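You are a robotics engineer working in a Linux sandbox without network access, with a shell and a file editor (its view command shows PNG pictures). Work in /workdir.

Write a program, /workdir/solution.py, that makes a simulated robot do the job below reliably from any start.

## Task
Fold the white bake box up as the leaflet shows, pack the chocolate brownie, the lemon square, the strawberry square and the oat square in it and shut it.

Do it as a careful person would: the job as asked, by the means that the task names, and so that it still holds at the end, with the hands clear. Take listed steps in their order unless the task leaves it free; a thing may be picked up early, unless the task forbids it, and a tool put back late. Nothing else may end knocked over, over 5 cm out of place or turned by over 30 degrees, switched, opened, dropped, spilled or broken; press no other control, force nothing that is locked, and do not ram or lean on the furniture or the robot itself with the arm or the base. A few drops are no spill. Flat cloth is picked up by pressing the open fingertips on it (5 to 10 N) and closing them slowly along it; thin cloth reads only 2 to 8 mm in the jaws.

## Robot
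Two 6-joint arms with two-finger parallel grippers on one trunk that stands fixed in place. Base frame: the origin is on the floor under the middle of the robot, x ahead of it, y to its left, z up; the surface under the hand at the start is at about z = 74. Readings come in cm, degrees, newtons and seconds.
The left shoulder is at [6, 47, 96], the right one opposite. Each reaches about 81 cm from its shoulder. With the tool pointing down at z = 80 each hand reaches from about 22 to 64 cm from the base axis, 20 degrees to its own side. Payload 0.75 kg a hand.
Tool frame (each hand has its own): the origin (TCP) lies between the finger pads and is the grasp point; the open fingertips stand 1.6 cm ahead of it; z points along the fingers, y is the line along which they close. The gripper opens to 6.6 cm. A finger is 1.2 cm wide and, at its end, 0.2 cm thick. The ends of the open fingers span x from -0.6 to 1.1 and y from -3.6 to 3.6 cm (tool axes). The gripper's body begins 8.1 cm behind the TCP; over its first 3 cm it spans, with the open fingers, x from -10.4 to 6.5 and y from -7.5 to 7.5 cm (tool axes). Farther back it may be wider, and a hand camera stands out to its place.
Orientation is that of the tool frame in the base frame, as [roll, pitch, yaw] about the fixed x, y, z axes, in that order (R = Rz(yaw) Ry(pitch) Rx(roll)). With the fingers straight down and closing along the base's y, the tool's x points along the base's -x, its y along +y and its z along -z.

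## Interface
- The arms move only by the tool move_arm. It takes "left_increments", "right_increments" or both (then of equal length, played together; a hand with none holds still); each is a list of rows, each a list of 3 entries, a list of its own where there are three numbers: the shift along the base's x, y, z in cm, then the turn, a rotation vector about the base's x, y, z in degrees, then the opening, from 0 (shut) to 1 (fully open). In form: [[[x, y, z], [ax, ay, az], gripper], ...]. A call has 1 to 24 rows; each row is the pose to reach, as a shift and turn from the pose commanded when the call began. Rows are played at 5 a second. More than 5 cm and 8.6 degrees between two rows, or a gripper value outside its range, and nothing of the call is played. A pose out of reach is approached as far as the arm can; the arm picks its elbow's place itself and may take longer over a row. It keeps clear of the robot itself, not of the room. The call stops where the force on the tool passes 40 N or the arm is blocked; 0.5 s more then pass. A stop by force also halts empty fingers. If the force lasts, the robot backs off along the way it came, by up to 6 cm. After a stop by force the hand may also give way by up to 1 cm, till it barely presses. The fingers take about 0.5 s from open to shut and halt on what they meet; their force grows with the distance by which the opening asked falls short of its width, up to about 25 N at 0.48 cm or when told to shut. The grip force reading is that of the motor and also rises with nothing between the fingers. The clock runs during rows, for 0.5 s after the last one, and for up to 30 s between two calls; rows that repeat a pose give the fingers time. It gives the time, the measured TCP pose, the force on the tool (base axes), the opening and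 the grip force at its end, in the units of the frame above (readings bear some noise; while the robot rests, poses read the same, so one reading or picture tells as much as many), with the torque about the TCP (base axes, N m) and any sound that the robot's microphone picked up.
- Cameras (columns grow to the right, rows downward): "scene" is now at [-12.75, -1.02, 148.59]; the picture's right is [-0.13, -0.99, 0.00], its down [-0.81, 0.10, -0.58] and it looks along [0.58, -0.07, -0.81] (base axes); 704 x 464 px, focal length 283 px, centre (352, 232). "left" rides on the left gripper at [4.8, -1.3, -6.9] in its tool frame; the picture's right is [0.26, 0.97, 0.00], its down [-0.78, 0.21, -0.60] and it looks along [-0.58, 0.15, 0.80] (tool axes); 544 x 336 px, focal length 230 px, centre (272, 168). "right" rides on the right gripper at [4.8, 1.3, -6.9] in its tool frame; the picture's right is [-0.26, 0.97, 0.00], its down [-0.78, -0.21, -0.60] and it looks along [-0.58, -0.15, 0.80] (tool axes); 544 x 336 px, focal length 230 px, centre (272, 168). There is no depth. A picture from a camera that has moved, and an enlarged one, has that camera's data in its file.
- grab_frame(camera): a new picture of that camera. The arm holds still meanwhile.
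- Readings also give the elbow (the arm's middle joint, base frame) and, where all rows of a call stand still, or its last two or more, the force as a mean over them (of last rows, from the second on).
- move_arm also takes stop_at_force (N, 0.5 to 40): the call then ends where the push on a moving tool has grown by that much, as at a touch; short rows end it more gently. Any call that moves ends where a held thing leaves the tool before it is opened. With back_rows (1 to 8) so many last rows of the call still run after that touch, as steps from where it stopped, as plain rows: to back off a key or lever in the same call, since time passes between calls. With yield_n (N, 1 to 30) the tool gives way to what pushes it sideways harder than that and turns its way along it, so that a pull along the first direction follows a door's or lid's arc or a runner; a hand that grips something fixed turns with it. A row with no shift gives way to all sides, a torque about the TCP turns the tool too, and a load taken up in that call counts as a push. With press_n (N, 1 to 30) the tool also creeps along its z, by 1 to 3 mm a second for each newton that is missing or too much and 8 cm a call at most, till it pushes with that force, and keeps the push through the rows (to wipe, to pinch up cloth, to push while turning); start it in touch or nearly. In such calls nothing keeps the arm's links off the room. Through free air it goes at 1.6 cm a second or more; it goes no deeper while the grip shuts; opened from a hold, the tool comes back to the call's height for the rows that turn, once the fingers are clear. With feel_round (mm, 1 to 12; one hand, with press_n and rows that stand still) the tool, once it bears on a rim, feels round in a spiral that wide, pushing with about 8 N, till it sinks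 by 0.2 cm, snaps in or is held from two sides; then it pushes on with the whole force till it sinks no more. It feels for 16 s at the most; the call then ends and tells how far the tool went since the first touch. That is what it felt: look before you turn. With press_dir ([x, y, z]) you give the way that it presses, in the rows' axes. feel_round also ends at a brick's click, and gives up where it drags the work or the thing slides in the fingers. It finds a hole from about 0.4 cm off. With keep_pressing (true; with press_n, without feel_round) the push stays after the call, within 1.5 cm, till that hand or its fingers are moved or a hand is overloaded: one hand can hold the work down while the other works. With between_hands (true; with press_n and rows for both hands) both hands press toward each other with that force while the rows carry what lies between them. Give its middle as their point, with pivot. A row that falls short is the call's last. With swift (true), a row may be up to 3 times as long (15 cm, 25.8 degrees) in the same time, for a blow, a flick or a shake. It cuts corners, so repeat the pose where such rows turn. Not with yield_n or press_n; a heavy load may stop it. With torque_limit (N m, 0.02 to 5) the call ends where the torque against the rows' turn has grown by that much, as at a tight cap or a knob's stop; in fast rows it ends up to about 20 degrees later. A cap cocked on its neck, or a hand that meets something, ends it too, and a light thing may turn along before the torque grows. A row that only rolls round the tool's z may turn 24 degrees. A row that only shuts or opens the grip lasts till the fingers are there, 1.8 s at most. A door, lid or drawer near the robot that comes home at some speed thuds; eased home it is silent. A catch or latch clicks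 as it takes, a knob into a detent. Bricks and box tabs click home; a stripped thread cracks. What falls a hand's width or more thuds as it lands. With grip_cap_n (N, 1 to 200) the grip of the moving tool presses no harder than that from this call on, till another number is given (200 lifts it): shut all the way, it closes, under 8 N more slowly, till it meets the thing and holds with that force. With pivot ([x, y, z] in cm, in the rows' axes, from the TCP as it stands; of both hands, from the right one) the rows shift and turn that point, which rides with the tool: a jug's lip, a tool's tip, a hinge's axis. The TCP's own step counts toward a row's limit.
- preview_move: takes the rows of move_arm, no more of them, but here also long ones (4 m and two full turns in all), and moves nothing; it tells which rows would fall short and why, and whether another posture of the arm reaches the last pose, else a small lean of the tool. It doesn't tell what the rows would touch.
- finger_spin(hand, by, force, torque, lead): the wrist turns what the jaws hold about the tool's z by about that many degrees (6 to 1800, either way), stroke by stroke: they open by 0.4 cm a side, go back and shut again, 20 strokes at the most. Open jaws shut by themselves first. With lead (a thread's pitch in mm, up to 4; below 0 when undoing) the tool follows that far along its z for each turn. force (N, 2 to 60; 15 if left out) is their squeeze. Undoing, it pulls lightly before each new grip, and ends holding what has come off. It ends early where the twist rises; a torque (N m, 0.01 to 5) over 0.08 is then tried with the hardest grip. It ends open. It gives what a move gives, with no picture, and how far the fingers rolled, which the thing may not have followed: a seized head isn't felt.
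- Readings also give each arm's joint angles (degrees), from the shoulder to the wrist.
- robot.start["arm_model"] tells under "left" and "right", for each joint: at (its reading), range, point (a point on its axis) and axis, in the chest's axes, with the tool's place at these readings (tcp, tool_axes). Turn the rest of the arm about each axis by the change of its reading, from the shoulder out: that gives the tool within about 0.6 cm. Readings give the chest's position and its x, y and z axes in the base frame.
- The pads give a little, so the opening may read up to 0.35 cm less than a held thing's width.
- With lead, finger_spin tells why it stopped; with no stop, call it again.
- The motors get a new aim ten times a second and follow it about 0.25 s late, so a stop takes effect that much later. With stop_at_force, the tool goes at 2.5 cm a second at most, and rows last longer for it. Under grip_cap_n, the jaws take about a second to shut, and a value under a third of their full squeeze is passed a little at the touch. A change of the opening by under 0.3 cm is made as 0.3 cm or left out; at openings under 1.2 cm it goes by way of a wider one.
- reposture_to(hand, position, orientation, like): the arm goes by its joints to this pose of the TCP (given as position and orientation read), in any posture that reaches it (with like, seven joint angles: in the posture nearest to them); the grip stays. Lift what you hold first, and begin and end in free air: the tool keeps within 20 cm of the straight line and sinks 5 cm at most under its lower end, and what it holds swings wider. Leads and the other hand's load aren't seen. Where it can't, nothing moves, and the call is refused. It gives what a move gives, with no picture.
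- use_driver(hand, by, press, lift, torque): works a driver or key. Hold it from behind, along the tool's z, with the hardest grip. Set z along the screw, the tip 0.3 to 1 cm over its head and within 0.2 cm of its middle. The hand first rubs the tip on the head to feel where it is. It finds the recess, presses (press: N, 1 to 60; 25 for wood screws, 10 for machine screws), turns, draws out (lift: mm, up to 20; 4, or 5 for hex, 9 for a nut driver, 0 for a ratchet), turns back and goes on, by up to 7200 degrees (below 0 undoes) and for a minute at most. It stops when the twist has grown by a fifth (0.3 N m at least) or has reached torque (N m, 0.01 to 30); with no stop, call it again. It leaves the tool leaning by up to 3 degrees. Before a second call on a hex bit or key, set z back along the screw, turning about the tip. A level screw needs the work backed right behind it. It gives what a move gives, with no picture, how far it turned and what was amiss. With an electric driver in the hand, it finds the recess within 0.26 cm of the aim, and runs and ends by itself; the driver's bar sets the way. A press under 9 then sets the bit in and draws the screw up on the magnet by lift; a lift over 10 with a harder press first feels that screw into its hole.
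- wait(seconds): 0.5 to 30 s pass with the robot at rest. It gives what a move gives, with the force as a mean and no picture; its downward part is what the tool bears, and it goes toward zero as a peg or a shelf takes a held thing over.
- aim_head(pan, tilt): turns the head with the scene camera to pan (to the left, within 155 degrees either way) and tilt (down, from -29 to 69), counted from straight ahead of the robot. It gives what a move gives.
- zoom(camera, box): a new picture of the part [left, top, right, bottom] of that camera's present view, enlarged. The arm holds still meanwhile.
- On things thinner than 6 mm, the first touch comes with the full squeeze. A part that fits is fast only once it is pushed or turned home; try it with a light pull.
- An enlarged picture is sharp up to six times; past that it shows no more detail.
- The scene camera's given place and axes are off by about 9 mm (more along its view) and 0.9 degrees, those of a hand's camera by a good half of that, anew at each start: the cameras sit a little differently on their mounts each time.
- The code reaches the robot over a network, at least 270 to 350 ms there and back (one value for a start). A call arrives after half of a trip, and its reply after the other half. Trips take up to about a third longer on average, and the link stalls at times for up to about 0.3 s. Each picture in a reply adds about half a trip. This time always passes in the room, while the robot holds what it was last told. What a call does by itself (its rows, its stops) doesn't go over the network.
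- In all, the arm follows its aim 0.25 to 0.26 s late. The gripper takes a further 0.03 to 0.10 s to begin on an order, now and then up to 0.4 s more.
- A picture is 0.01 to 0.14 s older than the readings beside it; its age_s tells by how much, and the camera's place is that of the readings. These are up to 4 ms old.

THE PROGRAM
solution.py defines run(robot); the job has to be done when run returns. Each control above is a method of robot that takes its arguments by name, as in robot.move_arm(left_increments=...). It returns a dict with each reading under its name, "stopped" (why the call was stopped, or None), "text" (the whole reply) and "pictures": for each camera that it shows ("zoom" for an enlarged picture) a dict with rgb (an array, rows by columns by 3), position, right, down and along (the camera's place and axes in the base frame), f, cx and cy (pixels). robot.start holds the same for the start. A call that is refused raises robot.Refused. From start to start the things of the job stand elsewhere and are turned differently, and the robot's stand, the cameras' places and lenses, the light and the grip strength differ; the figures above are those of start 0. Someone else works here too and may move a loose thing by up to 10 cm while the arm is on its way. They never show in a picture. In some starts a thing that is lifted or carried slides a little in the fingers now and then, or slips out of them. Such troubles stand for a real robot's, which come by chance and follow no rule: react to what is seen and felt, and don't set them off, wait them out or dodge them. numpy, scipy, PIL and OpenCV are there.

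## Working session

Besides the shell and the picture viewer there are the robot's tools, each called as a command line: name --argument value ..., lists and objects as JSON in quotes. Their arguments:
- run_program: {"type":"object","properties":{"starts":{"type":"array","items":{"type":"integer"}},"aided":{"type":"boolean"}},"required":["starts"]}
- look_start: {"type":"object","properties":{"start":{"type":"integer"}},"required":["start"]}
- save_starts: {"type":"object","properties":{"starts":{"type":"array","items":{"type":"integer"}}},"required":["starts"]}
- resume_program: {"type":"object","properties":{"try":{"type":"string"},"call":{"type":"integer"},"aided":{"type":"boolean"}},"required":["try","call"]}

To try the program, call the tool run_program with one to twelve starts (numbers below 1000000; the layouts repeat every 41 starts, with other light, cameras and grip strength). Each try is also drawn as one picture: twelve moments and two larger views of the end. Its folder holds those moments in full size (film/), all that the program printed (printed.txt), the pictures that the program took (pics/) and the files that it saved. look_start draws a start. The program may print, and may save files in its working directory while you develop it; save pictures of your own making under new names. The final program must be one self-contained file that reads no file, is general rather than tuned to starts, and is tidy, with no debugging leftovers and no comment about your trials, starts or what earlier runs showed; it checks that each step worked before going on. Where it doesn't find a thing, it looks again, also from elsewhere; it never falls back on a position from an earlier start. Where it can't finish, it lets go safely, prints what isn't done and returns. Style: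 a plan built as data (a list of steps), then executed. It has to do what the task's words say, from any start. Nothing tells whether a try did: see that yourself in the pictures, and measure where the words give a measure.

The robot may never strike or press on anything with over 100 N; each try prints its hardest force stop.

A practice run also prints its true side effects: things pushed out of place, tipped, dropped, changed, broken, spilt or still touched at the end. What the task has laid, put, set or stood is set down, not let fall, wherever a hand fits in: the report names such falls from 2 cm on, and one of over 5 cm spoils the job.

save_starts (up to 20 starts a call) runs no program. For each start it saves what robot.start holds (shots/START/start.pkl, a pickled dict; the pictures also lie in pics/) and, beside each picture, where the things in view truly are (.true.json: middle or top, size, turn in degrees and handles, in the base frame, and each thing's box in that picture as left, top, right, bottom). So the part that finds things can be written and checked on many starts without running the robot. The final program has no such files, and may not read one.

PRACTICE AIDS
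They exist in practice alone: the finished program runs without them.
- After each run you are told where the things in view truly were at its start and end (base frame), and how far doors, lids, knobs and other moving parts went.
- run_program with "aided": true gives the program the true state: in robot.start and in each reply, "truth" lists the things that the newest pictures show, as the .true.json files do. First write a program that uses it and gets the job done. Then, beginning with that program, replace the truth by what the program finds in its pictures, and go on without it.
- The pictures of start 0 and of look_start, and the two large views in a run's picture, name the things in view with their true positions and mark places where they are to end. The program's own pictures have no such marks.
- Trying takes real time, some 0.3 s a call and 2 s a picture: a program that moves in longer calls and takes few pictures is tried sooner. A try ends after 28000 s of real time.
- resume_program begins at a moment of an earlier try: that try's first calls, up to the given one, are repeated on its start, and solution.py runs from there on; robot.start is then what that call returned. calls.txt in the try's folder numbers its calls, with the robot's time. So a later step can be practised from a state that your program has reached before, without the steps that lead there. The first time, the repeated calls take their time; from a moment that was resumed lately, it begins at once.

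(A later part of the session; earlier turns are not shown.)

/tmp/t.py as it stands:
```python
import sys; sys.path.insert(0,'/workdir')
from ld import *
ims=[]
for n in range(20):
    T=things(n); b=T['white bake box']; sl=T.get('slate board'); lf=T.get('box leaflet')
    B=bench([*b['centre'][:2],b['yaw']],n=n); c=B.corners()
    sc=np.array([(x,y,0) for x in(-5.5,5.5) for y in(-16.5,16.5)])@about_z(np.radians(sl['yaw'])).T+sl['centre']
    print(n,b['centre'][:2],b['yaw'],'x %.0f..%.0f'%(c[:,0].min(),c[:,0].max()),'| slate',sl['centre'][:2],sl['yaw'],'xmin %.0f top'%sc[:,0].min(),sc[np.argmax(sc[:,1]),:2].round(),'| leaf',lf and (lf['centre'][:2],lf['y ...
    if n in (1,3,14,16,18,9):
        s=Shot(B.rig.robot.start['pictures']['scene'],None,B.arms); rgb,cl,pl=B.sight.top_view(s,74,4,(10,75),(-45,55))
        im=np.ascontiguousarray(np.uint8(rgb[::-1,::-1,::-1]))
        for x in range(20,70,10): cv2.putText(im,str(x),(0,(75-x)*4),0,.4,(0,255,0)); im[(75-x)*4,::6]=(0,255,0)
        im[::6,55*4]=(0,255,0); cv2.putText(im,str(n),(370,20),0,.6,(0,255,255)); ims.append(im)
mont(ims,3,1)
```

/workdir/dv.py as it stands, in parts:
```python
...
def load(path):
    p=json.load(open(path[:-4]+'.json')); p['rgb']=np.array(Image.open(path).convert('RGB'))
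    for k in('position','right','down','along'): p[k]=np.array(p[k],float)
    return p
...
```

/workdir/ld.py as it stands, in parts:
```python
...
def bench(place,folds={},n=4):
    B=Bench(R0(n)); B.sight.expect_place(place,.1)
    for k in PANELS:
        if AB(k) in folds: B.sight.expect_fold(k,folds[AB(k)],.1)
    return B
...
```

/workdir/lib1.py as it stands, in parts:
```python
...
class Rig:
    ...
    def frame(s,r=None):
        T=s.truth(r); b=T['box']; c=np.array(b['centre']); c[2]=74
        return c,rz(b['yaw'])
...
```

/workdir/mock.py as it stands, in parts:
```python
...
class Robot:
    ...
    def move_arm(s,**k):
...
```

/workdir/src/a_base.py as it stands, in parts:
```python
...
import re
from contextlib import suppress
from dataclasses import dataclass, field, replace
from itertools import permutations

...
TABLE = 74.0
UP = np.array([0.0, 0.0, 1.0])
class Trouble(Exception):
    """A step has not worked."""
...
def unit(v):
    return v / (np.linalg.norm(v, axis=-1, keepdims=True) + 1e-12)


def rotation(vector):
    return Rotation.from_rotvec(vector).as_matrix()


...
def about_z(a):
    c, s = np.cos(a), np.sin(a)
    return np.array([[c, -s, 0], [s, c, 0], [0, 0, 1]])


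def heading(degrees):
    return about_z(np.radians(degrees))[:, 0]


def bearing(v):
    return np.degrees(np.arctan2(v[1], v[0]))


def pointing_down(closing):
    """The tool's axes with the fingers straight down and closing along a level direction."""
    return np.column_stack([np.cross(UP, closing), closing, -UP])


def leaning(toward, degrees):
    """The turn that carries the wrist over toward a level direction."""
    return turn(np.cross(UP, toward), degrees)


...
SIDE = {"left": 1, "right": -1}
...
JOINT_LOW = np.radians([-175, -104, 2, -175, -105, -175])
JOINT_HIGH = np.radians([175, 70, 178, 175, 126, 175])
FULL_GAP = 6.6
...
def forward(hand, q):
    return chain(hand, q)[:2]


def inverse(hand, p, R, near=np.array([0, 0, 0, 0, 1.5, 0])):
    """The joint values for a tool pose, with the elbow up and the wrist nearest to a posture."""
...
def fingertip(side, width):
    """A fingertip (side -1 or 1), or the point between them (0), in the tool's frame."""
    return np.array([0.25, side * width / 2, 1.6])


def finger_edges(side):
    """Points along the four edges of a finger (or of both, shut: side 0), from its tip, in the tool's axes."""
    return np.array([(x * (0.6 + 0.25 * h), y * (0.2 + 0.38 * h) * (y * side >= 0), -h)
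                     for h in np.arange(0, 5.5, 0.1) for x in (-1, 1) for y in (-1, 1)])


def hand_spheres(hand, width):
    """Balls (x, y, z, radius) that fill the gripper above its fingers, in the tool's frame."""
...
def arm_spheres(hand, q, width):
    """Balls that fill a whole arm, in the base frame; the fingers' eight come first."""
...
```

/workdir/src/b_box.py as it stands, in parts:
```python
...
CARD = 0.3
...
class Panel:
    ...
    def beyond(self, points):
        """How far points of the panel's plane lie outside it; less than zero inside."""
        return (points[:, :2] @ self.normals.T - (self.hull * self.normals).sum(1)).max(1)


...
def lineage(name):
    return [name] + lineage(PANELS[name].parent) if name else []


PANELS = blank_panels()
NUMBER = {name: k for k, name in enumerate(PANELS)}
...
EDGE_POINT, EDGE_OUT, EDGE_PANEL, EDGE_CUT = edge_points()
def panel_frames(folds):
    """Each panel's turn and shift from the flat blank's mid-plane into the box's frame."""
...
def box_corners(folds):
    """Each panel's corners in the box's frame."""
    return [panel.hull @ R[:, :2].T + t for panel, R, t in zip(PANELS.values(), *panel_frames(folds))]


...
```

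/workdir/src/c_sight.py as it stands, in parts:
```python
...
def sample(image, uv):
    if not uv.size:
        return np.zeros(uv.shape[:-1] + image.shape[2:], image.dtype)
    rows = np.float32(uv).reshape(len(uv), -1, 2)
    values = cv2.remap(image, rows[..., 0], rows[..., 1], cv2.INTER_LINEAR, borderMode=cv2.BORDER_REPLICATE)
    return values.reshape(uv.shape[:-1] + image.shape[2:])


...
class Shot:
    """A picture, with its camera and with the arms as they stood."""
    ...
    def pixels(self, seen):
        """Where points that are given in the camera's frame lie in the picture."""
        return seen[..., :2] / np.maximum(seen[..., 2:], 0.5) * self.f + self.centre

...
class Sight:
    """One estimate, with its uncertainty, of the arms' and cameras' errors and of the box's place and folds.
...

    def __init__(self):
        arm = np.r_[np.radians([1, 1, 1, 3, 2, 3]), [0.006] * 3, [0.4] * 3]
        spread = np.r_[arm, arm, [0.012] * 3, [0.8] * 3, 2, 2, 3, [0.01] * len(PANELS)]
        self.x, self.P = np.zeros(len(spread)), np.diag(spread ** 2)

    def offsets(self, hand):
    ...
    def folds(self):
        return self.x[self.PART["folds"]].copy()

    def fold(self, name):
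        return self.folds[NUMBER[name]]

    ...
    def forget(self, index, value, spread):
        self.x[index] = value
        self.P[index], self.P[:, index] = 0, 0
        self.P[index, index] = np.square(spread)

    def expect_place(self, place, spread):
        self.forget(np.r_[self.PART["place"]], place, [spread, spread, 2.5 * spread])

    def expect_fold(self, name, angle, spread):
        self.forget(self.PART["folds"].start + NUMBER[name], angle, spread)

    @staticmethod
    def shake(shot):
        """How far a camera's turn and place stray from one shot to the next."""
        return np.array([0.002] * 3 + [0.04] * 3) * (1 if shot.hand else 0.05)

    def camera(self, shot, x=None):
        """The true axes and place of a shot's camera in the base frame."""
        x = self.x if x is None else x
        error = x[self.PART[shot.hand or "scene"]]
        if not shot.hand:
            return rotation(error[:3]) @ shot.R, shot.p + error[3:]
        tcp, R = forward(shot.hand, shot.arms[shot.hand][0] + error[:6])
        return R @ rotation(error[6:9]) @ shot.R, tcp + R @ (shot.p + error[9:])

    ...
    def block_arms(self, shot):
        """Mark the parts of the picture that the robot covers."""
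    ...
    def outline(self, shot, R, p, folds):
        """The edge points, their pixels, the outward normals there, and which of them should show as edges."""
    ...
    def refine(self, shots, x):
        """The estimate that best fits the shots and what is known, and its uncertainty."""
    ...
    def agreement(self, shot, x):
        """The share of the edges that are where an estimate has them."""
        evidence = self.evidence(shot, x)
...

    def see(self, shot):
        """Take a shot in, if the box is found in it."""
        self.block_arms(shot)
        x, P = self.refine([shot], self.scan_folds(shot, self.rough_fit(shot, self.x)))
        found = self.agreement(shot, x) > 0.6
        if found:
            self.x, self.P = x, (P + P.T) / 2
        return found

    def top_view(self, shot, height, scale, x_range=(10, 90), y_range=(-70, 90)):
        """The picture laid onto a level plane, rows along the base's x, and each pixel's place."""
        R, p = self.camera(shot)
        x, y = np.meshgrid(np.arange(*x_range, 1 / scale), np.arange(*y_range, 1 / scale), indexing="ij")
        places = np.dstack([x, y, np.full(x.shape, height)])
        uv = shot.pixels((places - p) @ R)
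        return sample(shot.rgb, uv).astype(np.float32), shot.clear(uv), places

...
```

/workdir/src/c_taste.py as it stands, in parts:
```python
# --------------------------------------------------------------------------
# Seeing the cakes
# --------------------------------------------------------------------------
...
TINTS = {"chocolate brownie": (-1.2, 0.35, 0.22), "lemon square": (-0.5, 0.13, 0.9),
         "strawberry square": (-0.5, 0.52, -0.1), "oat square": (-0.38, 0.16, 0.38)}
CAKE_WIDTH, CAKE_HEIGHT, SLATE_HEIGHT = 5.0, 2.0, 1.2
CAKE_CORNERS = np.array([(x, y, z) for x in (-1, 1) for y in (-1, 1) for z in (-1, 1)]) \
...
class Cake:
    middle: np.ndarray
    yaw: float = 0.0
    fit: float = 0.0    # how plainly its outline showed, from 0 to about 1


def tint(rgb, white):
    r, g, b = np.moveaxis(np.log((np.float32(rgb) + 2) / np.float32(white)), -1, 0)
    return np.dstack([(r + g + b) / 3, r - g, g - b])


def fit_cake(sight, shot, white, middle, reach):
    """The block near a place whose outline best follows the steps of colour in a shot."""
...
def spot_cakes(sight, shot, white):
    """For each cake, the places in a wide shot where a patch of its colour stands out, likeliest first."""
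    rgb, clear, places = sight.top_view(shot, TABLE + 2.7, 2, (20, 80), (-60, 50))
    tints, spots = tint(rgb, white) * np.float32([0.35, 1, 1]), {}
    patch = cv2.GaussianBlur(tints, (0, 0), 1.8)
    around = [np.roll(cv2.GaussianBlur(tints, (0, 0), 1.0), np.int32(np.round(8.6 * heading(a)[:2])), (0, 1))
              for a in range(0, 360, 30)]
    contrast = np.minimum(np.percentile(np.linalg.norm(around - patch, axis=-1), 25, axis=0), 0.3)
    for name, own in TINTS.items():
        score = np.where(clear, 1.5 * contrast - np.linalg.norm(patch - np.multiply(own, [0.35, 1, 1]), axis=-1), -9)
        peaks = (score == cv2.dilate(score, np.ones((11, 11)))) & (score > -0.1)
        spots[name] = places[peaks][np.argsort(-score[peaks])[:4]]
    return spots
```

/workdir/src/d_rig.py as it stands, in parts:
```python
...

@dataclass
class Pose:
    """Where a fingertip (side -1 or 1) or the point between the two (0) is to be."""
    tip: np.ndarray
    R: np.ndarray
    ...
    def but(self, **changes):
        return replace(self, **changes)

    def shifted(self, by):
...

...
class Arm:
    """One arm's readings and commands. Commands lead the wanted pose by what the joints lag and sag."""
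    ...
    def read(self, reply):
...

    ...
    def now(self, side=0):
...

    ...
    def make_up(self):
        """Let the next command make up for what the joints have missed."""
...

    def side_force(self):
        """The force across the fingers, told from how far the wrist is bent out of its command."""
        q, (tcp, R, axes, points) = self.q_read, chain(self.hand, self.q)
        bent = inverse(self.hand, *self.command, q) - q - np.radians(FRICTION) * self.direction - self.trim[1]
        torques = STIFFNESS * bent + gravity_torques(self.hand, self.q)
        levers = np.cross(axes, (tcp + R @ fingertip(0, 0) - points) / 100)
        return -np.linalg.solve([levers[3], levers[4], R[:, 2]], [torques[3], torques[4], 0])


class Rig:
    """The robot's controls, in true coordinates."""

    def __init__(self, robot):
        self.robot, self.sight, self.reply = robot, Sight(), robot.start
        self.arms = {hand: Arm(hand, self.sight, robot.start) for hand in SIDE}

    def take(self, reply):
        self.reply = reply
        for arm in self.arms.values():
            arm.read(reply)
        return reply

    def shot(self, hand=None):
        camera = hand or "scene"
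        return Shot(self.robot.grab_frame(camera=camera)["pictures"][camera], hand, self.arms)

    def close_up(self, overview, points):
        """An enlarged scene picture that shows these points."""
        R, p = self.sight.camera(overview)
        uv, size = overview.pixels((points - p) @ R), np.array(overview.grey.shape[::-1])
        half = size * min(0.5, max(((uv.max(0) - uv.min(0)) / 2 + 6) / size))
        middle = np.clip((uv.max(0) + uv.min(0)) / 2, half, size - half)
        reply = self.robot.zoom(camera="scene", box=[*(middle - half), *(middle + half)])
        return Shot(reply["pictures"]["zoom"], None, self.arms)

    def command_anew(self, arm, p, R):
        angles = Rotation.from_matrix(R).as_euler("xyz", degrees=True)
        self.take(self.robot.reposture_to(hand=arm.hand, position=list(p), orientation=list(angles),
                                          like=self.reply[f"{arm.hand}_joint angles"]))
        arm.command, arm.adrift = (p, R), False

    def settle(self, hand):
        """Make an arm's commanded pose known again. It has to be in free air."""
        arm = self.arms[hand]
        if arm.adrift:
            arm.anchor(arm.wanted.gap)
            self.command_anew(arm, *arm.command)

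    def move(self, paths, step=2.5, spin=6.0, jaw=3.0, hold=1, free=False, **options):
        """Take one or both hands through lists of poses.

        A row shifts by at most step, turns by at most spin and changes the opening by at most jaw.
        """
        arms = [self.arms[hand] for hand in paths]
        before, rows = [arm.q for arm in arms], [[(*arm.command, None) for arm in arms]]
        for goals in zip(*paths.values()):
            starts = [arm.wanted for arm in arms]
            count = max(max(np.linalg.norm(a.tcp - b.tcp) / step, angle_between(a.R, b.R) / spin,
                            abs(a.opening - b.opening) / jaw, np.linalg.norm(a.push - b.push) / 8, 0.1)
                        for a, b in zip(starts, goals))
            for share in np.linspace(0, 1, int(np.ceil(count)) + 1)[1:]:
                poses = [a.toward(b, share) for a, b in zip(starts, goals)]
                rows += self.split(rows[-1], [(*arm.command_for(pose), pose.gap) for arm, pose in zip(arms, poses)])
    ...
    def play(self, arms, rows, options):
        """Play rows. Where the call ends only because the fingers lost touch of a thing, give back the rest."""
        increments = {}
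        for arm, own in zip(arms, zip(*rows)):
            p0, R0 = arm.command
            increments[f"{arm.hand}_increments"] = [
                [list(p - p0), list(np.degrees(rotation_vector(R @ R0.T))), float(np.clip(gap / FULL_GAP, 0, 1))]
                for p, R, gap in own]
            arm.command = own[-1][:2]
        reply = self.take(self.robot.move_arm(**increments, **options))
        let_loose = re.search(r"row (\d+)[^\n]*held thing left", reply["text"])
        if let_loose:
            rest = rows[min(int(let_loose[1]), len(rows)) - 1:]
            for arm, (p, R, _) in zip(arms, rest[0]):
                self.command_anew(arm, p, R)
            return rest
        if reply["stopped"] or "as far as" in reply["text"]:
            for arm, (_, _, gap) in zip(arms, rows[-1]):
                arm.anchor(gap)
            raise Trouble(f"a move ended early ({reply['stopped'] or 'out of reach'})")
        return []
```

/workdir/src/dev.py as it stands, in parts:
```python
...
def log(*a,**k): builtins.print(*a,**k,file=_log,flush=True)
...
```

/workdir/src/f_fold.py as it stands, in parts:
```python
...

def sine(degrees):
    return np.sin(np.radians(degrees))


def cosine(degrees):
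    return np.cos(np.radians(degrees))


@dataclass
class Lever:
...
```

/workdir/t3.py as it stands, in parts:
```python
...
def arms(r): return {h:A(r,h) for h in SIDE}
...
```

View /tmp/m.png

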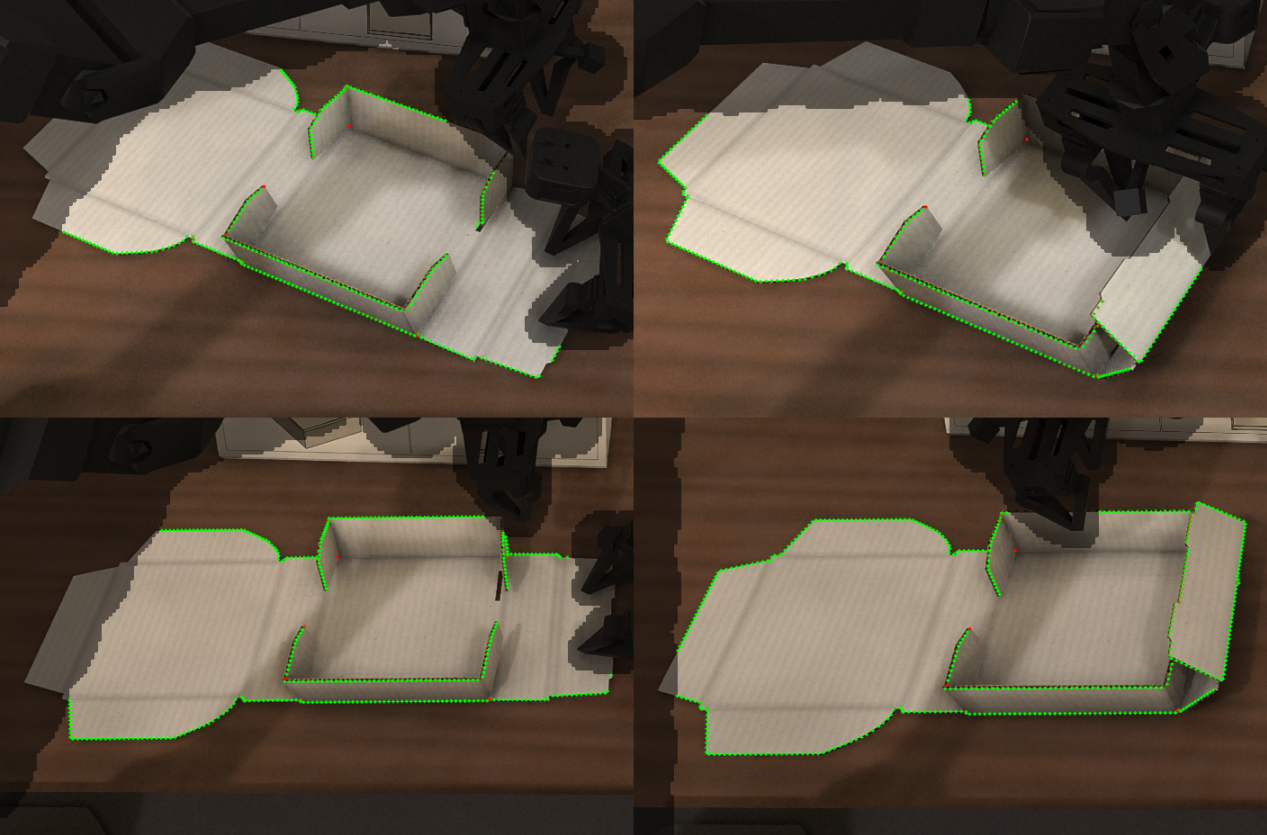

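```bash
cd /workdir; cat >> ld.py <<'E'
def layout(n):
    T={}
    for f in glob.glob(f'/workdir/shots/{n}/pics/*.true.json'):
        for t in json.load(open(f))['things']: T[t['name']]=t
    if 'slate board' not in T:
        c=np.array([t['centre'] for k,t in T.items() if k in TINTS]); d=np.linalg.svd(c-c.mean(0))[2][0]
        T['slate board']=dict(centre=[*c.mean(0)[:2].round(1),74.6],yaw=round(bearing(d)+90))
    return T
E
sed -i 's/T=things(n)/T=layout(n)/; s/,.| leaf.,lf and.*$/)/' /tmp/t.py; python3 /tmp/t.py
```

```text
0 [35.9, 17.7] -17.0 x 20..55 | slate [43.8, -15.3] 68.0 xmin 26 top [31. -4.]
1 [36.7, 26.0] -16.0 x 21..56 | slate [36.6, -13.3] -19.0 xmin 26 top [37.  4.]
2 [32.4, 10.6] -3.0 x 19..46 | slate [np.float64(54.4), np.float64(-24.8)] -49 xmin 38 top [ 63. -10.]
3 [47.7, 26.5] -16.0 x 32..67 | slate [42.1, -10.5] -16.0 xmin 32 top [41.  7.]
4 [34.0, 7.1] -34.0 x 16..59 | slate [55.6, -27.3] -175.0 xmin 49 top [ 60. -10.]
5 [32.4, 6.6] -9.0 x 18..48 | slate [42.5, -37.5] -77.0 xmin 25 top [ 57. -28.]
6 [33.6, -3.8] 24.0 x 12..50 | slate [41.1, -30.0] -83.0 xmin 24 top [ 57. -23.]
7 [29.8, 16.1] 8.0 x 14..44 | slate [42.8, -27.7] -147.0 xmin 29 top [ 38. -11.]
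8 [40.4, 20.9] -14.0 x 25..59 | slate [55.0, -20.2] 34.0 xmin 41 top [50. -3.]
9 [37.4, 17.1] -17.0 x 22..57 | slate [52.9, -14.0] 58.0 xmin 36 top [42. -1.]
10 [38.2, 12.4] 11.0 x 21..53 | slate [51.1, -18.5] 94.0 xmin 34 top [ 67. -12.]
11 [32.5, 5.2] -22.0 x 16..54 | slate [45.9, -24.6] -118.0 xmin 29 top [ 34. -12.]
12 [39.9, 23.0] -12.0 x 25..57 | slate [54.3, -19.2] -74.0 xmin 37 top [69. -9.]
13 [42.5, 7.3] -9.0 x 28..58 | slate [41.5, -19.4] -99.0 xmin 24 top [ 26. -11.]
14 [45.2, 21.5] -3.0 x 32..59 | slate [39.2, -10.0] 50.0 xmin 23 top [30.  5.]
15 [41.9, 8.1] -8.0 x 27..57 | slate [44.6, -19.1] 93.0 xmin 28 top [ 61. -13.]
16 [27.0, 19.4] 11.0 x 10..42 | slate [43.5, -7.5] 114.0 xmin 26 top [56.  4.]
17 [31.4, 14.8] 4.0 x 18..45 | slate [43.0, -27.4] 176.0 xmin 36 top [ 39. -11.]
18 [48.1, 26.4] -2.0 x 35..61 | slate [41.0, -17.4] 178.0 xmin 35 top [36. -1.]
19 [45.4, 14.6] 2.0 x 32..59 | slate [48.9, -23.6] -157.0 xmin 37 top [48. -6.]
```

View /tmp/m.png

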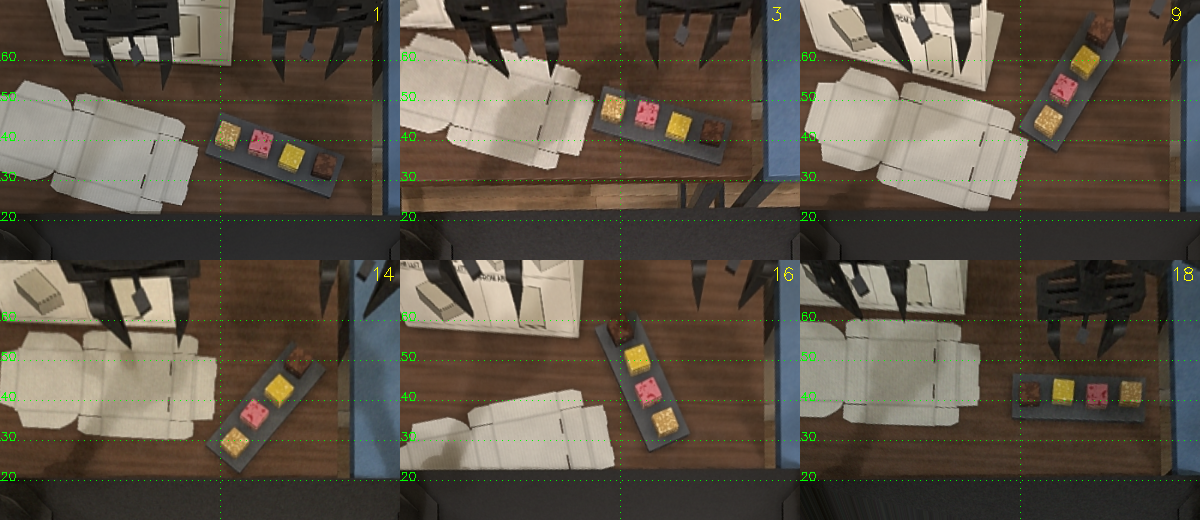

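```bash
cd /workdir; cut -c1-140 runs/082_start4/log.txt | sed 's/ w0.00 g2[0-9]//' | head -40
```

```text
726 held tip -0.1,-7.9,5.6 e -0.1,-0.1,0.0 w6.56 g0 F-1,-3,14 box 0.5,0.3,0.0 fw=90
730 scoop tip -0.1,30.0,3.9 e -0.1,0.3,0.2 F3,4,-3 box 0.5,0.3,0.0 lf=75 lid=6
731 scoop tip -0.1,27.8,9.1 e -0.1,0.3,0.1 F2,5,-2 box 0.5,0.3,0.0 lf=58 lid=16
732 scoop tip -0.0,23.9,13.4 e -0.0,0.3,0.2 F-2,2,-1 box 0.6,0.3,-1.0 lid=44
733 scoop tip -0.0,18.8,16.0 e -0.0,0.2,0.2 F-1,2,-1 box 0.6,0.3,-1.0 lid=68
734 scoop tip 0.0,13.1,16.5 e 0.0,0.1,-0.1 F-3,2,2 box 0.6,0.3,-1.0 lid=92
735 scoop tip 0.0,10.2,16.2 e -0.0,0.1,0.0 F-3,3,4 box 0.6,0.3,-1.0 rbe=100 lid=101
736 back tip -0.1,21.3,14.7 e -0.1,0.0,0.0 F0,-1,1 box 0.6,0.3,-1.0 lbe=93 lid=62
737 back tip -0.1,29.0,12.5 e -0.1,-0.1,0.3 F-1,-1,-3 box 0.6,0.3,-1.0 lid=43
SAVED half call 737
738 under tip -0.1,24.3,7.9 e -0.1,0.1,0.2 F3,1,-4 box 0.6,0.3,-1.0 
739 under tip -0.0,16.3,13.1 e -0.0,0.1,0.2 F-1,0,-3 box 0.6,0.3,-1.0 bw=4 lid=76
740 down tip -0.2,15.5,8.0 e -0.2,0.2,-0.0 F-2,2,2 box 0.6,0.3,-1.0 rbe=91 lid=74
741 down tip -0.2,15.0,4.0 e -0.2,0.2,0.0 F-2,3,1 box 0.6,0.3,-1.0 bw=2 lid=75
742 down tip -0.3,14.5,1.6 e -0.3,0.2,-0.1 F-3,0,3 box 0.6,0.3,-1.0 
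743 lift tip -0.2,14.3,2.7 e -0.2,0.3,-0.1 F2,1,-4 box 0.6,0.3,-1.0 bw=6 lid=74
744 lift tip 0.1,13.0,4.8 e 0.0,0.3,0.1 F-0,4,-3 box 0.6,0.3,-1.0 bw=9 rbe=92 lid=94
745 lift tip 0.5,11.1,6.2 e 0.5,0.6,0.3 F1,7,-0 box 0.6,0.3,-1.0 bw=28 lbe=138 rbe=137 llw=105 lid=92 rlw=105
746 lower tip -0.3,13.4,4.4 e -0.3,0.2,-0.2 F2,1,1 box 0.6,0.3,-1.0 bw=16 lbe=93 rbe=92 llw=96 lid=81 rlw=96
747 lower tip -0.5,16.1,1.0 e -0.4,0.2,-0.2 F1,-1,1 box 0.6,0.3,-1.0 bw=11 rbe=91 lid=58
SAVED standing call 747
748 push tip -0.3,13.5,0.3 e -0.2,0.8,-0.3 F-4,14,5 box 0.6,0.3,-1.0 fw=91 bw=9 lid=72
749 push tip 0.1,12.8,1.9 e 0.1,0.8,-0.2 F-0,11,-1 box 0.8,0.1,-1.0 bw=29 lid=51
750 push tip 0.1,11.0,3.5 e 0.1,0.5,0.1 F1,4,-3 box 0.8,0.1,-1.0 fw=90 bw=59 lid=50
751 push tip 0.0,9.3,3.9 e -0.0,0.4,-0.0 F-3,6,3 box 0.8,0.1,-1.0 bw=83
SAVED pushed call 752
753 ease tip -0.3,11.4,2.8 e -0.3,0.2,-0.1 F1,-1,0 box 0.8,0.1,-1.0 bw=51 lfe=91
754 ease tip -0.2,20.4,3.4 e -0.2,-0.0,0.2 F2,-1,-5 box 0.8,0.1,-1.0 bw=38
SAVED raised call 755
```

```bash
cd /workdir
python3 - <<'E'
s=open('src/c_sight.py').read()
s=s.replace('''            return rotation(error[:3]) @ shot.R, shot.p + error[3:]
''','''            return shot.R @ rotation(error[:3]), shot.p + shot.R @ error[3:]
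''')
s=s.replace('''    @staticmethod
    def shake(shot):''','''    def loosen(self, place, folds):
        """Allow for at least this much change of the place and of every fold."""
        spread = np.sqrt(np.diag(self.P))
        self.expect_place(self.place, max(place, spread[self.PART["place"]][0]))
        self.forget(np.r_[self.PART["folds"]], self.folds, np.maximum(folds, spread[self.PART["folds"]]))

    def keep_errors(self):
        """Take the arms' and cameras' errors as known from now on."""
        index = np.arange(self.PART["place"].start)
        self.forget(index, self.x[index], np.full(len(index), 1e-5))

    @staticmethod
    def shake(shot):''')
a=s.index('    def top_view(')
s=s[:a]+'''    def top_view(self, shot, height, x_range=(10, 90), y_range=(-70, 90)):
        """A level plane, two pixels to the cm and rows along the base's x: its places and their pixels in a shot."""
        R, p = self.camera(shot)
        x, y = np.meshgrid(np.arange(*x_range, 0.5), np.arange(*y_range, 0.5), indexing="ij")
        places = np.dstack([x, y, np.full(x.shape, height)])
        return places, shot.pixels((places - p) @ R)

    def search(self, shot):
        """Find the box anywhere on the table by its light shape on dark ground."""
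        places, uv = self.top_view(shot, TABLE)
        grey, clear = np.float32(sample(shot.rgb, uv).min(2)), shot.clear(uv)
        light = np.clip(3.5 * grey / np.percentile(grey[clear], 97) - 1.75, -0.5, 0.5) * clear
        ray, corners = np.array([*self.place[:2], TABLE]) - self.camera(shot)[1], box_corners(self.folds)

        def shape(yaw):
            turned = [part @ about_z(np.radians(yaw)).T for part in corners]
            return [part[:, :2] - part[:, 2:] * ray[:2] / ray[2] for part in turned]

        self.expect_place(best_match(light, places, shape, range(-90, 91, 2)), 1.0)


def best_match(likeness, places, shape, yaws):
    """Where and how turned a shape (polygons for a yaw) best covers the likely part of a top view, and no more."""
    best = (-np.inf, None)
    for yaw in yaws:
        mask = np.zeros((161, 161), np.uint8)
        for corners in shape(yaw):
            cv2.fillPoly(mask, [np.int32(np.round(corners[:, ::-1] * 2 + 80))], 1)
        rim = cv2.dilate(mask, np.ones((9, 9), np.uint8)) - mask
        score = cv2.filter2D(np.float32(likeness), -1, np.float32(mask / mask.sum() - rim / rim.sum()),
                             borderType=cv2.BORDER_CONSTANT)
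        at = np.unravel_index(np.argmax(score), score.shape)
        best = max(best, (score[at], (*places[at][:2], yaw)))
    return np.array(best[1])
'''
s=s.replace('''        """Take a shot in, if the box is found in it."""
        self.block_arms(shot)
''','''        """Take a shot in, if the box is found in it."""
''')
open('src/c_sight.py','w').write(s)

s=open('src/c_taste.py').read()
s=s.replace('# Seeing the cakes','# Seeing the cakes, the slate and the table')
s=s.replace('''

@dataclass
class Cake:''','''SLATE_HALF = np.array([5.5, 16.5])


def rectangle(low, high):
    return np.array([low, (high[0], low[1]), high, (low[0], high[1])], float)


def placed(points, place):
    """Level points of a thing's own frame when it stands at a place (x, y, yaw)."""
    return points @ about_z(np.radians(place[2]))[:2, :2].T + place[:2]


def outside(points, place, half):
    """How far points lie outside a rectangle; less than zero inside."""
    return (abs((points[..., :2] - place[:2]) @ about_z(np.radians(place[2]))[:2, :2]) - half).max(-1)


def overlap(a, b):
    return cv2.intersectConvexConvex(np.float32(a), np.float32(b))[0] > 0


@dataclass
class Cake:''')
s=s.replace('''    fit: float = 0.0    # how plainly its outline showed, from 0 to about 1
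''','''    fit: float = 0.0    # how plainly its outline showed, from 0 to about 1

    def gap_to(self, points):
        """How far points stay from the cake."""
        beside = outside(points, np.array([*self.middle[:2], self.yaw]), CAKE_WIDTH / 2)
        return np.maximum(beside, points[..., 2] - self.middle[2] - CAKE_HEIGHT / 2)
''')
s=s.replace('''    rgb, clear, places = sight.top_view(shot, TABLE + 2.7, 2, (20, 80), (-60, 50))
    tints, spots = tint(rgb, white) * np.float32([0.35, 1, 1]), {}
''','''    places, uv = sight.top_view(shot, TABLE + 2.7, (18, 80), (-62, 50))
    tints, clear, spots = tint(sample(shot.rgb, uv), white) * np.float32([0.35, 1, 1]), shot.clear(uv), {}
''')
s+='''

def find_slate(sight, shot, white):
    """The place of the grey board."""
    places, uv = sight.top_view(shot, TABLE + SLATE_HEIGHT, (18, 80), (-62, 30))
    rgb = sample(shot.rgb, uv) / white
    card = 2 * rgb[..., 2] - rgb[..., 0]
    grey = (np.clip(card / 0.1 - 0.8, 0, 1) - np.clip(card / 0.15 - 4.2, 0, 1) - 0.4) * shot.clear(uv)
    return best_match(grey, places, lambda yaw: [placed(rectangle(-SLATE_HALF, SLATE_HALF), [0, 0, yaw])],
                      range(0, 180, 2))


def find_table_edge(sight, shot, within):
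    """The x of the table's near edge, or of where it goes out of sight, given an x that lies on the table."""
    places, uv = sight.top_view(shot, TABLE, (17, max(within, 22)), (0, 36))
    level = np.log(np.float32(sample(shot.rgb, uv)) + 8)
    steps = np.linalg.norm(level[2:] - level[:-2], axis=2) > 0.3
    return np.median(np.where(steps, places[1:-1, :, 0], 17).max(0))
'''
open('src/c_taste.py','w').write(s)

s=open('src/d_rig.py').read()
a=s.index('    def side_force'); b=s.index('class Rig:')
s=s[:a].rstrip()+'\n\n\n'+s[b:]
a=s.index('class Rig:'); b=s.index('    def settle(')
s=s[:a]+'''class Rig:
    """The robot's controls, in true coordinates."""

    def __init__(self, robot):
        self.robot, self.sight, self.reply = robot, Sight(), robot.start
        self.arms = {hand: Arm(hand, self.sight, robot.start) for hand in SIDE}
        self.clicks = 0

    def call(self, control, **arguments):
        try:
            return getattr(self.robot, control)(**arguments)
        except self.robot.Refused as refusal:
            raise Trouble(f"{control} was refused: {refusal}")

    def act(self, control, **arguments):
        self.reply = self.call(control, **arguments)
        self.clicks += sum(line.count("click") for line in self.reply["text"].splitlines() if "heard" in line)
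        for arm in self.arms.values():
            arm.read(self.reply)
        return self.reply

    def developed(self, picture, hand):
        shot = Shot(picture, hand, self.arms)
        self.sight.block_arms(shot)
        return shot

    def shot(self, hand=None):
        camera = hand or "scene"
        return self.developed(self.call("grab_frame", camera=camera)["pictures"][camera], hand)

    def close_up(self, wide, points):
        """An enlarged part of a wide shot's view that shows these points."""
        R, p = self.sight.camera(wide)
        uv, size = wide.pixels((points - p) @ R), np.array(wide.card.shape[::-1])
        half = size * min(0.5, max(((uv.max(0) - uv.min(0)) / 2 + 8) / size))
        middle = np.clip((uv.max(0) + uv.min(0)) / 2, half, size - half)
        reply = self.call("zoom", camera=wide.hand or "scene", box=[*(middle - half), *(middle + half)])
        return self.developed(reply["pictures"]["zoom"], wide.hand)

    def command_anew(self, arm, p, R):
        arm.adrift = True
        self.act("reposture_to", hand=arm.hand, position=list(p), like=self.reply[f"{arm.hand}_joint angles"],
                 orientation=list(Rotation.from_matrix(R).as_euler("xyz", degrees=True)))
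        arm.command, arm.adrift = (p, R), False

'''+s[b:]
s=s.replace('reply = self.take(self.robot.move_arm(**increments, **options))','reply = self.act("move_arm", **increments, **options)')
open('src/d_rig.py','w').write(s)

s=open('src/a_base.py').read()
s=s.replace('''def heading(degrees):''','''def sine(degrees):
    return np.sin(np.radians(degrees))


def cosine(degrees):
    return np.cos(np.radians(degrees))


def heading(degrees):''')
open('src/a_base.py','w').write(s)
E
cat > src/e_work.py <<'E'


# --------------------------------------------------------------------------
# The bench
# --------------------------------------------------------------------------

PLATFORM_FRONT, PLATFORM_TOP = 16.5, 83.3    # of the robot's own base
LEAFLET_FOOT, LEAFLET_SIDE = 52.0, 2.0       # the leaflet stands no nearer and no farther right
HEAD_TILT = 52
REST = {hand: Pose(np.array([24.0, 58.0 * s, 101.0]), pointing_down(heading(90 + 32 * s))) for hand, s in SIDE.items()}
LOOKOUT = {hand: Pose(np.array([36.0, 16.0 * s, 102.0]), pointing_down(heading(90))) for hand, s in SIDE.items()}


def other(hand):
    return "left" if hand == "right" else "right"


def posture(hand, pose):
    """The joint values for a pose, with the hand not flipped over."""
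    q = inverse(hand, pose.tcp, pose.R)
    if q[4] < 0:
        q[3:] = (np.array([q[3] + np.pi, -q[4], q[5] + np.pi]) + np.pi) % (2 * np.pi) - np.pi
    return q


def slack(hand, *poses):
    """How far (degrees) the arm stays from its joints' ends and from a straight wrist or elbow in these poses."""
    def one(pose):
        q = posture(hand, pose)
        return np.degrees(min(*(q - JOINT_LOW), *(JOINT_HIGH - q), q[2] - 0.4, q[4] - 0.25, 2.5 - abs(q[3]))) \
            - 5 * np.linalg.norm(forward(hand, q)[0] - pose.tcp)

    return min(map(one, poses))


def hands_apart(poses):
    """The gap between the two arms in these poses."""
    a, b = (arm_spheres(hand, posture(hand, pose), pose.opening) for hand, pose in poses.items())
    return (np.linalg.norm(a[:, None, :3] - b[:, :3], axis=2) - a[:, None, 3] - b[:, 3]).min()


def finger_points(pose):
    return np.vstack([finger_edges(s)[::5] + fingertip(s, pose.opening) for s in (-1, 1)]) @ pose.R.T + pose.tcp


class Bench:
    """The robot, and what is known of the things on the table."""

    def __init__(self, robot):
        self.rig = Rig(robot)
        self.sight, self.arms = self.rig.sight, self.rig.arms
        self.overview = None        # the scene camera's wide shot
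        self.white = {}             # the card's colour in each camera
        self.near_edge, self.far_edge = PLATFORM_FRONT, LEAFLET_FOOT
        self.slate, self.cakes = None, {}
        self.holding = False        # whether the right hand holds the box down

    # ---- the box's frame

    def axes(self):
        return about_z(np.radians(self.sight.place[2]))

    def at(self, x, y, z=0.0):
        return np.array([*self.sight.place[:2], TABLE]) + self.axes() @ [x, y, z]

    def way(self, x, y):
        return self.axes() @ [x, y, 0.0]

    def within(self, point):
        """A point in the box's frame."""
        return (point - self.at(0, 0)) @ self.axes()

    def on(self, name, point, folds={}):
        """A point of a panel (given on the flat blank) and the panel's axes, as it stands or with other folds."""
        angles = [folds.get(panel, angle) for panel, angle in zip(PANELS, self.sight.folds)]
        R, t = (part[NUMBER[name]] for part in panel_frames(angles))
        return self.at(*(R @ point + t)), self.axes() @ R

    def corners(self):
        return np.vstack(box_corners(self.sight.folds)) @ self.axes().T + self.at(0, 0)

    @contextmanager
    def supposing(self, place):
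        """Reckon for a while as if the box stood elsewhere."""
        index, actual = self.sight.PART["place"], self.sight.place
        self.sight.x[index] = place
        try:
            yield
        finally:
            self.sight.x[index] = actual

    # ---- room for the hands

    def clearance(self, hand, pose, but=(), fingers=False):
        """How far the gripper's body, or the whole gripper, stays from the box, leaving some panels aside."""
        balls = hand_spheres(hand, pose.opening)
        balls[:, :3] = balls[:, :3] @ pose.R.T + pose.tcp
        if fingers:
            balls = np.vstack([balls, np.insert(finger_points(pose), 3, 0, axis=1)])
        middles, gaps = self.within(balls[:, :3]), []
        for (name, panel), R, t in zip(PANELS.items(), *panel_frames(self.sight.folds)):
            if not set(lineage(name)) & set(but):
                local = (middles - t) @ R
                gaps.append(np.hypot(np.maximum(panel.beyond(local), 0), local[:, 2]) - balls[:, 3])
        return np.min(gaps) - CARD / 2

    def room(self, hand, pose):
        """How far the gripper's body stays from the table, the robot's platform and the leaflet's stand."""
        balls = hand_spheres(hand, pose.opening)
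        x, y, z = (balls[:, :3] @ pose.R.T + pose.tcp).T
        platform = np.maximum(x - PLATFORM_FRONT, z - PLATFORM_TOP) - 2
        leaflet = np.maximum(LEAFLET_SIDE - y, 0.85 * (self.far_edge - x) + 0.5 * (z - TABLE))
        return (np.min([z - TABLE, platform, leaflet], 0) - balls[:, 3]).min()

    def ease(self, hand, *poses):
        """How well an arm takes these poses: below zero it does not, at one it does so with ease."""
        return min(1, slack(hand, *poses) / 8, *(0.5 + self.room(hand, pose) / 5 for pose in poses))

    def clear_of_slate(self, place, *parts):
        """A place for the box, moved to the left until these rectangles of its frame miss the slate."""
        place, slate = np.array(place, float), placed(rectangle(-SLATE_HALF, SLATE_HALF), self.slate)
        while any(overlap(placed(rectangle(*part), place), slate) for part in parts):
            place[1] += 0.25
        return place

    # ---- moving

    def move(self, hand, *poses, **options):
        self.rig.move({hand: poses}, **options)

    def home_in(self, hand, within=0.2):
        """Bring a hand that bears little or no load closer to where it was sent."""
        arm = self.arms[hand]
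        for _ in range(3):
            if np.linalg.norm(arm.now().tcp - arm.wanted.tcp) > within:
                arm.make_up()
                self.move(hand, arm.wanted)

    def travel(self, hand, goal, height=None):
        """Go up, over by the joints and down to a pose. The height to keep may be a function of the place."""
        arm, height = self.arms[hand], height or self.corners()[:, 2].max() - TABLE + 3
        start, arm.extra = arm.wanted.but(push=np.zeros(3)), np.zeros(6)

        def raised(pose):
            least = TABLE + (height(pose.tip) if callable(height) else height)
            return pose.shifted(UP * max(0.0, least - pose.tip[2]))

        start, over = raised(start), raised(goal)
        if arm.adrift:
            self.move(hand, start)
            self.rig.settle(hand)
        a, b = inverse(hand, start.tcp, start.R, arm.q_wanted), posture(hand, over)
        path = []
        for share in np.linspace(0, 1, int(np.degrees(abs(b - a).max()) / 6) + 2):
            tcp, R = forward(hand, a + (b - a) * share)
            pose = Pose(tcp + R @ fingertip(0, 0), R, goal.gap if share > 0.3 else start.gap)
            pose.tip[2] = TABLE if callable(height) else max(pose.tip[2], min(start.tip[2], over.tip[2]))
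            path.append(raised(pose) if callable(height) else pose)
        self.move(hand, *path, goal, step=4.5, spin=8.0, hold=2, free=True)

    def approach(self, hand, goal, height=None):
        """Travel to a pose near the box, and make sure that the box still stands where it stood."""
        self.travel(hand, goal, height)
        evidence = self.sight.evidence(self.rig.close_up(self.overview, self.corners()), self.sight.x)
        if np.isfinite(evidence).sum() > 30 and np.nanmean(evidence) < 0.5:
            raise Trouble("the box has been moved")

    def park(self, hand, height=None):
        if np.linalg.norm(self.arms[hand].wanted.tip - REST[hand].tip) > 1:
            self.travel(hand, REST[hand], height)

    def withdraw(self, hand):
        """Take a hand off whatever it touches."""
        arm = self.arms[hand]
        self.holding &= hand != "right"
        if np.linalg.norm(arm.wanted.tip - REST[hand].tip) > 1:
            pose = arm.wanted.but(push=np.zeros(3), width=None)
            if arm.width > 0.2:
                pose.gap = min(FULL_GAP, arm.width + 1)
            self.move(hand, pose.shifted(-pose.R[:, 2] * 0.6), pose.shifted(UP * 2 - pose.R[:, 2] * 5), step=2)

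    def bear_down(self, hand, pose, force):
        """Press on, from a pose in touch, until the arm's reading shows a force."""
        push = force + 4
        for _ in range(4):
            self.move(hand, pose.but(push=-push * UP), step=1.2, hold=2)
            lack = force - self.arms[hand].force[2]
            if lack < 2.5:
                break
            push += min(lack, 9)

    def hold_down(self, hand, pose, force):
        self.approach(hand, pose.shifted(UP * 4))
        self.move(hand, pose.shifted(UP * 0.6), hold=2)
        self.home_in(hand, 0.3)
        self.bear_down(hand, pose, force)
        self.holding |= hand == "right"

    def let_go(self):
        if self.holding:
            self.withdraw("right")
            self.park("right")

    # ---- looking

    def look(self):
        return self.sight.see(self.rig.close_up(self.overview, self.corners()))

    def turn_head(self, pan):
        self.rig.act("aim_head", pan=pan, tilt=HEAD_TILT)
        self.overview = self.rig.shot()
        return self.overview

    def wide_shots(self):
        """Shots of the table from one standpoint after another, for as long as they are asked for."""
        self.let_go()
        for hand in SIDE:
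            self.park(hand, 24)
        yield self.turn_head(0)
        for hand in SIDE:
            self.travel(hand, LOOKOUT[hand], 26)
            yield self.rig.shot(hand)
            self.park(hand, 26)
        yield self.turn_head(15)

    def search(self):
        """Find the box wherever it stands."""
        for shot in self.wide_shots():
            self.sight.search(shot)
            if self.sight.see(self.rig.close_up(shot, self.corners())):
                return
        raise Trouble("the box was not found")

    def check(self):
        """Clear the view and see how the box stands now."""
        for hand in ["left"] if self.holding else SIDE:
            self.park(hand)
        self.sight.loosen(0.5, 1.5)
        if not self.look():
            self.sight.loosen(1.0, 8.0)
            self.search()

    def base_height(self, point):
        """How high the ground is under a cake at a place."""
        if outside(point, self.sight.place, 8) < 0:
            return CARD
        return SLATE_HEIGHT if outside(point, self.slate, SLATE_HALF) < 0 else 0.0

    def find_cakes(self):
        """Find the slate and all the cakes."""
        self.cakes = {}
        for wide in self.wide_shots():
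            if not wide.hand:
                self.slate = find_slate(self.sight, wide, self.white[None])
            spots = spot_cakes(self.sight, wide, self.white[wide.hand])
            for name in [name for name in TINTS if name not in self.cakes]:
                for spot in spots[name]:
                    if all(np.linalg.norm(spot - cake.middle) > 4 for cake in self.cakes.values()):
                        middle = np.array([*spot[:2], TABLE + self.base_height(spot) + CAKE_HEIGHT / 2])
                        shot = self.rig.close_up(wide, spot + 2.5 * CAKE_CORNERS)
                        cake = fit_cake(self.sight, shot, self.white[wide.hand], middle, 1.5)
                        if cake.fit > PLAIN_FIT:
                            self.cakes[name] = cake
                            break
            if len(self.cakes) == len(TINTS):
                return
        raise Trouble("not found: " + ", ".join(set(TINTS) - set(self.cakes)))


# --------------------------------------------------------------------------
# Getting to know the table, the arms and the cameras
# --------------------------------------------------------------------------

def viewpoints(bench, hand, count):
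    """Varied poses from which a hand's camera sees much of the blank's outline."""
    lens, random, poses = bench.rig.shot(hand), np.random.default_rng(1), []
    edges = EDGE_POINT[EDGE_CUT] @ bench.axes().T + bench.at(0, 0)
    for _ in range(4000):
        toward, closing = map(heading, random.uniform(0, 360, 2))
        pose = Pose(random.uniform([24, -25, TABLE + 7], [48, 55, TABLE + 17]),
                    leaning(toward, random.uniform(0, 35)) @ pointing_down(closing))
        seen = ((edges - pose.tcp) @ pose.R - lens.p) @ lens.R
        uv = lens.pixels(seen)
        shown = (uv > 10).all(1) & (uv < [534, 115]).all(1) & (seen[:, 2] < 40)
        if shown.sum() > 90 and slack(hand, pose) > 6:
            x, _, _, radius = arm_spheres(hand, posture(hand, pose), FULL_GAP).T
            if (x + radius).max() < 54 and (x - radius)[:21].min() > PLATFORM_FRONT + 2:
                poses.append(pose)
    joints = np.array([posture(hand, pose) for pose in poses]) * [3, 2, 2, 1.5, 1.5, 1]
    chosen = [0]
    while len(chosen) < min(count, len(poses)):
        chosen.append(np.argmax(np.linalg.norm(joints[:, None] - joints[chosen], axis=2).min(1)))
    return [poses[k] for k in sorted(chosen, key=lambda k: joints[k, 5])]


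def survey(bench, _):
    """Find the flat blank, and learn the arms' and cameras' errors from views of it."""
    sight = bench.sight
    sight.reset()
    bench.search()
    first, views = sight.x.copy(), {}
    for hand in SIDE:
        views[hand] = []
        for pose in viewpoints(bench, hand, 10):
            bench.travel(hand, pose, 12)
            shot = bench.rig.shot(hand)
            if sight.see(shot):
                views[hand].append(shot)
        bench.park(hand, 24)
    views[None] = [bench.rig.close_up(bench.turn_head(0), bench.corners())]
    if sight.agreement(views[None][0], first) < 0.7 or min(len(views[hand]) for hand in SIDE) < 6:
        raise Trouble("the blank was moved or hardly seen")
    estimate = sight.x
    sight.reset()
    sight.expect_place(estimate[sight.PART["place"]], 2.0)
    sight.x, sight.P = sight.refine(views[None] + views["left"] + views["right"], estimate)
    sight.keep_errors()
    bench.white = {camera: np.median([shot.white for shot in shots], 0) for camera, shots in views.items()}
    bench.near_edge = find_table_edge(sight, bench.overview, bench.corners()[:, 0].min() - 1)
    bench.far_edge = max(LEAFLET_FOOT, bench.corners()[:, 0].max() - 5)
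    bench.find_cakes()


# --------------------------------------------------------------------------
# Sliding the box
# --------------------------------------------------------------------------

def slide(bench, goal, force=24):
    """Press both fingertips on the flat back wall and take the box to a place (x, y, yaw).

    The box only turns with the fingers while it slides, so a short way is made longer by a detour.
    """
    start, ahead = bench.sight.place, bench.within(bench.corners())[:, 1].min()
    spare = max(0.0, abs(goal[2] - start[2]) / 1.5 - np.linalg.norm((goal - start)[:2])) / 2
    places = [start, bench.clear_of_slate((start + goal) / 2 + [0, spare, 0], ((-10, ahead - 1), (10, 0))), goal]

    def poses_for(x, lean, side):
        for place in places:
            with bench.supposing(place):
                yield Pose(bench.at(x, 12.1, CARD + 0.6 * sine(lean)),
                           leaning(bench.way(0, 1), lean) @ pointing_down(bench.way(side, 0)))

    ways = [list(poses_for(x, lean, side)) for lean in (0, 15, 28) for x in (0, -2, 2, 4) for side in (-1, 1)]
    poses = max(ways, key=lambda way: bench.ease("left", *way))
    bench.approach("left", poses[0].shifted(UP * 3))
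    bench.sight.expect_place(goal, 1.5)
    bench.move("left", poses[0].shifted(UP * 0.3), poses[0].but(push=-force * UP), step=1.2)
    path = []
    for a, b in zip(poses, poses[1:]):
        push = force * (0.45 * unit(b.tip - a.tip) - UP)
        path += [a.but(push=push), b.but(push=push)]
    bench.move("left", *path, poses[-1].but(push=-force * UP), step=1.5, spin=3, hold=2)
    bench.move("left", poses[-1].shifted(UP * 0.5), poses[-1].shifted(UP * 8))


def bring(bench, goal, leeway):
    """Slide the box to a place, unless it stands there already to within the leeway."""
    for attempt in range(4):
        miss = abs(bench.sight.place - goal)
        if (miss < ([0.8, 0.8, 2.5] if attempt else leeway)).all():
            return
        bench.let_go()
        slide(bench, goal)
        bench.check()
    if (abs(bench.sight.place - goal) > [2, 2, 6]).any():
        raise Trouble("the box does not slide to its place")
E
python3 - <<'E'
s=open('/workdir/src/a_base.py').read()
s=s.replace('from contextlib import suppress','from contextlib import contextmanager, suppress').replace('from itertools import permutations','from functools import partial\nfrom itertools import permutations')
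open('/workdir/src/a_base.py','w').write(s)
s=open('/workdir/src/c_sight.py').read()
s=s.replace('''    def __init__(self):
        arm = np.r_''','''    def __init__(self):
        self.reset()

    def reset(self):
        arm = np.r_''')
open('/workdir/src/c_sight.py','w').write(s)
s=open('/workdir/src/c_taste.py').read()
s=s.replace('SLATE_HALF = np','PLAIN_FIT = 0.3\nSLATE_HALF = np')
open('/workdir/src/c_taste.py','w').write(s)
E
```

```text
(no output)
```

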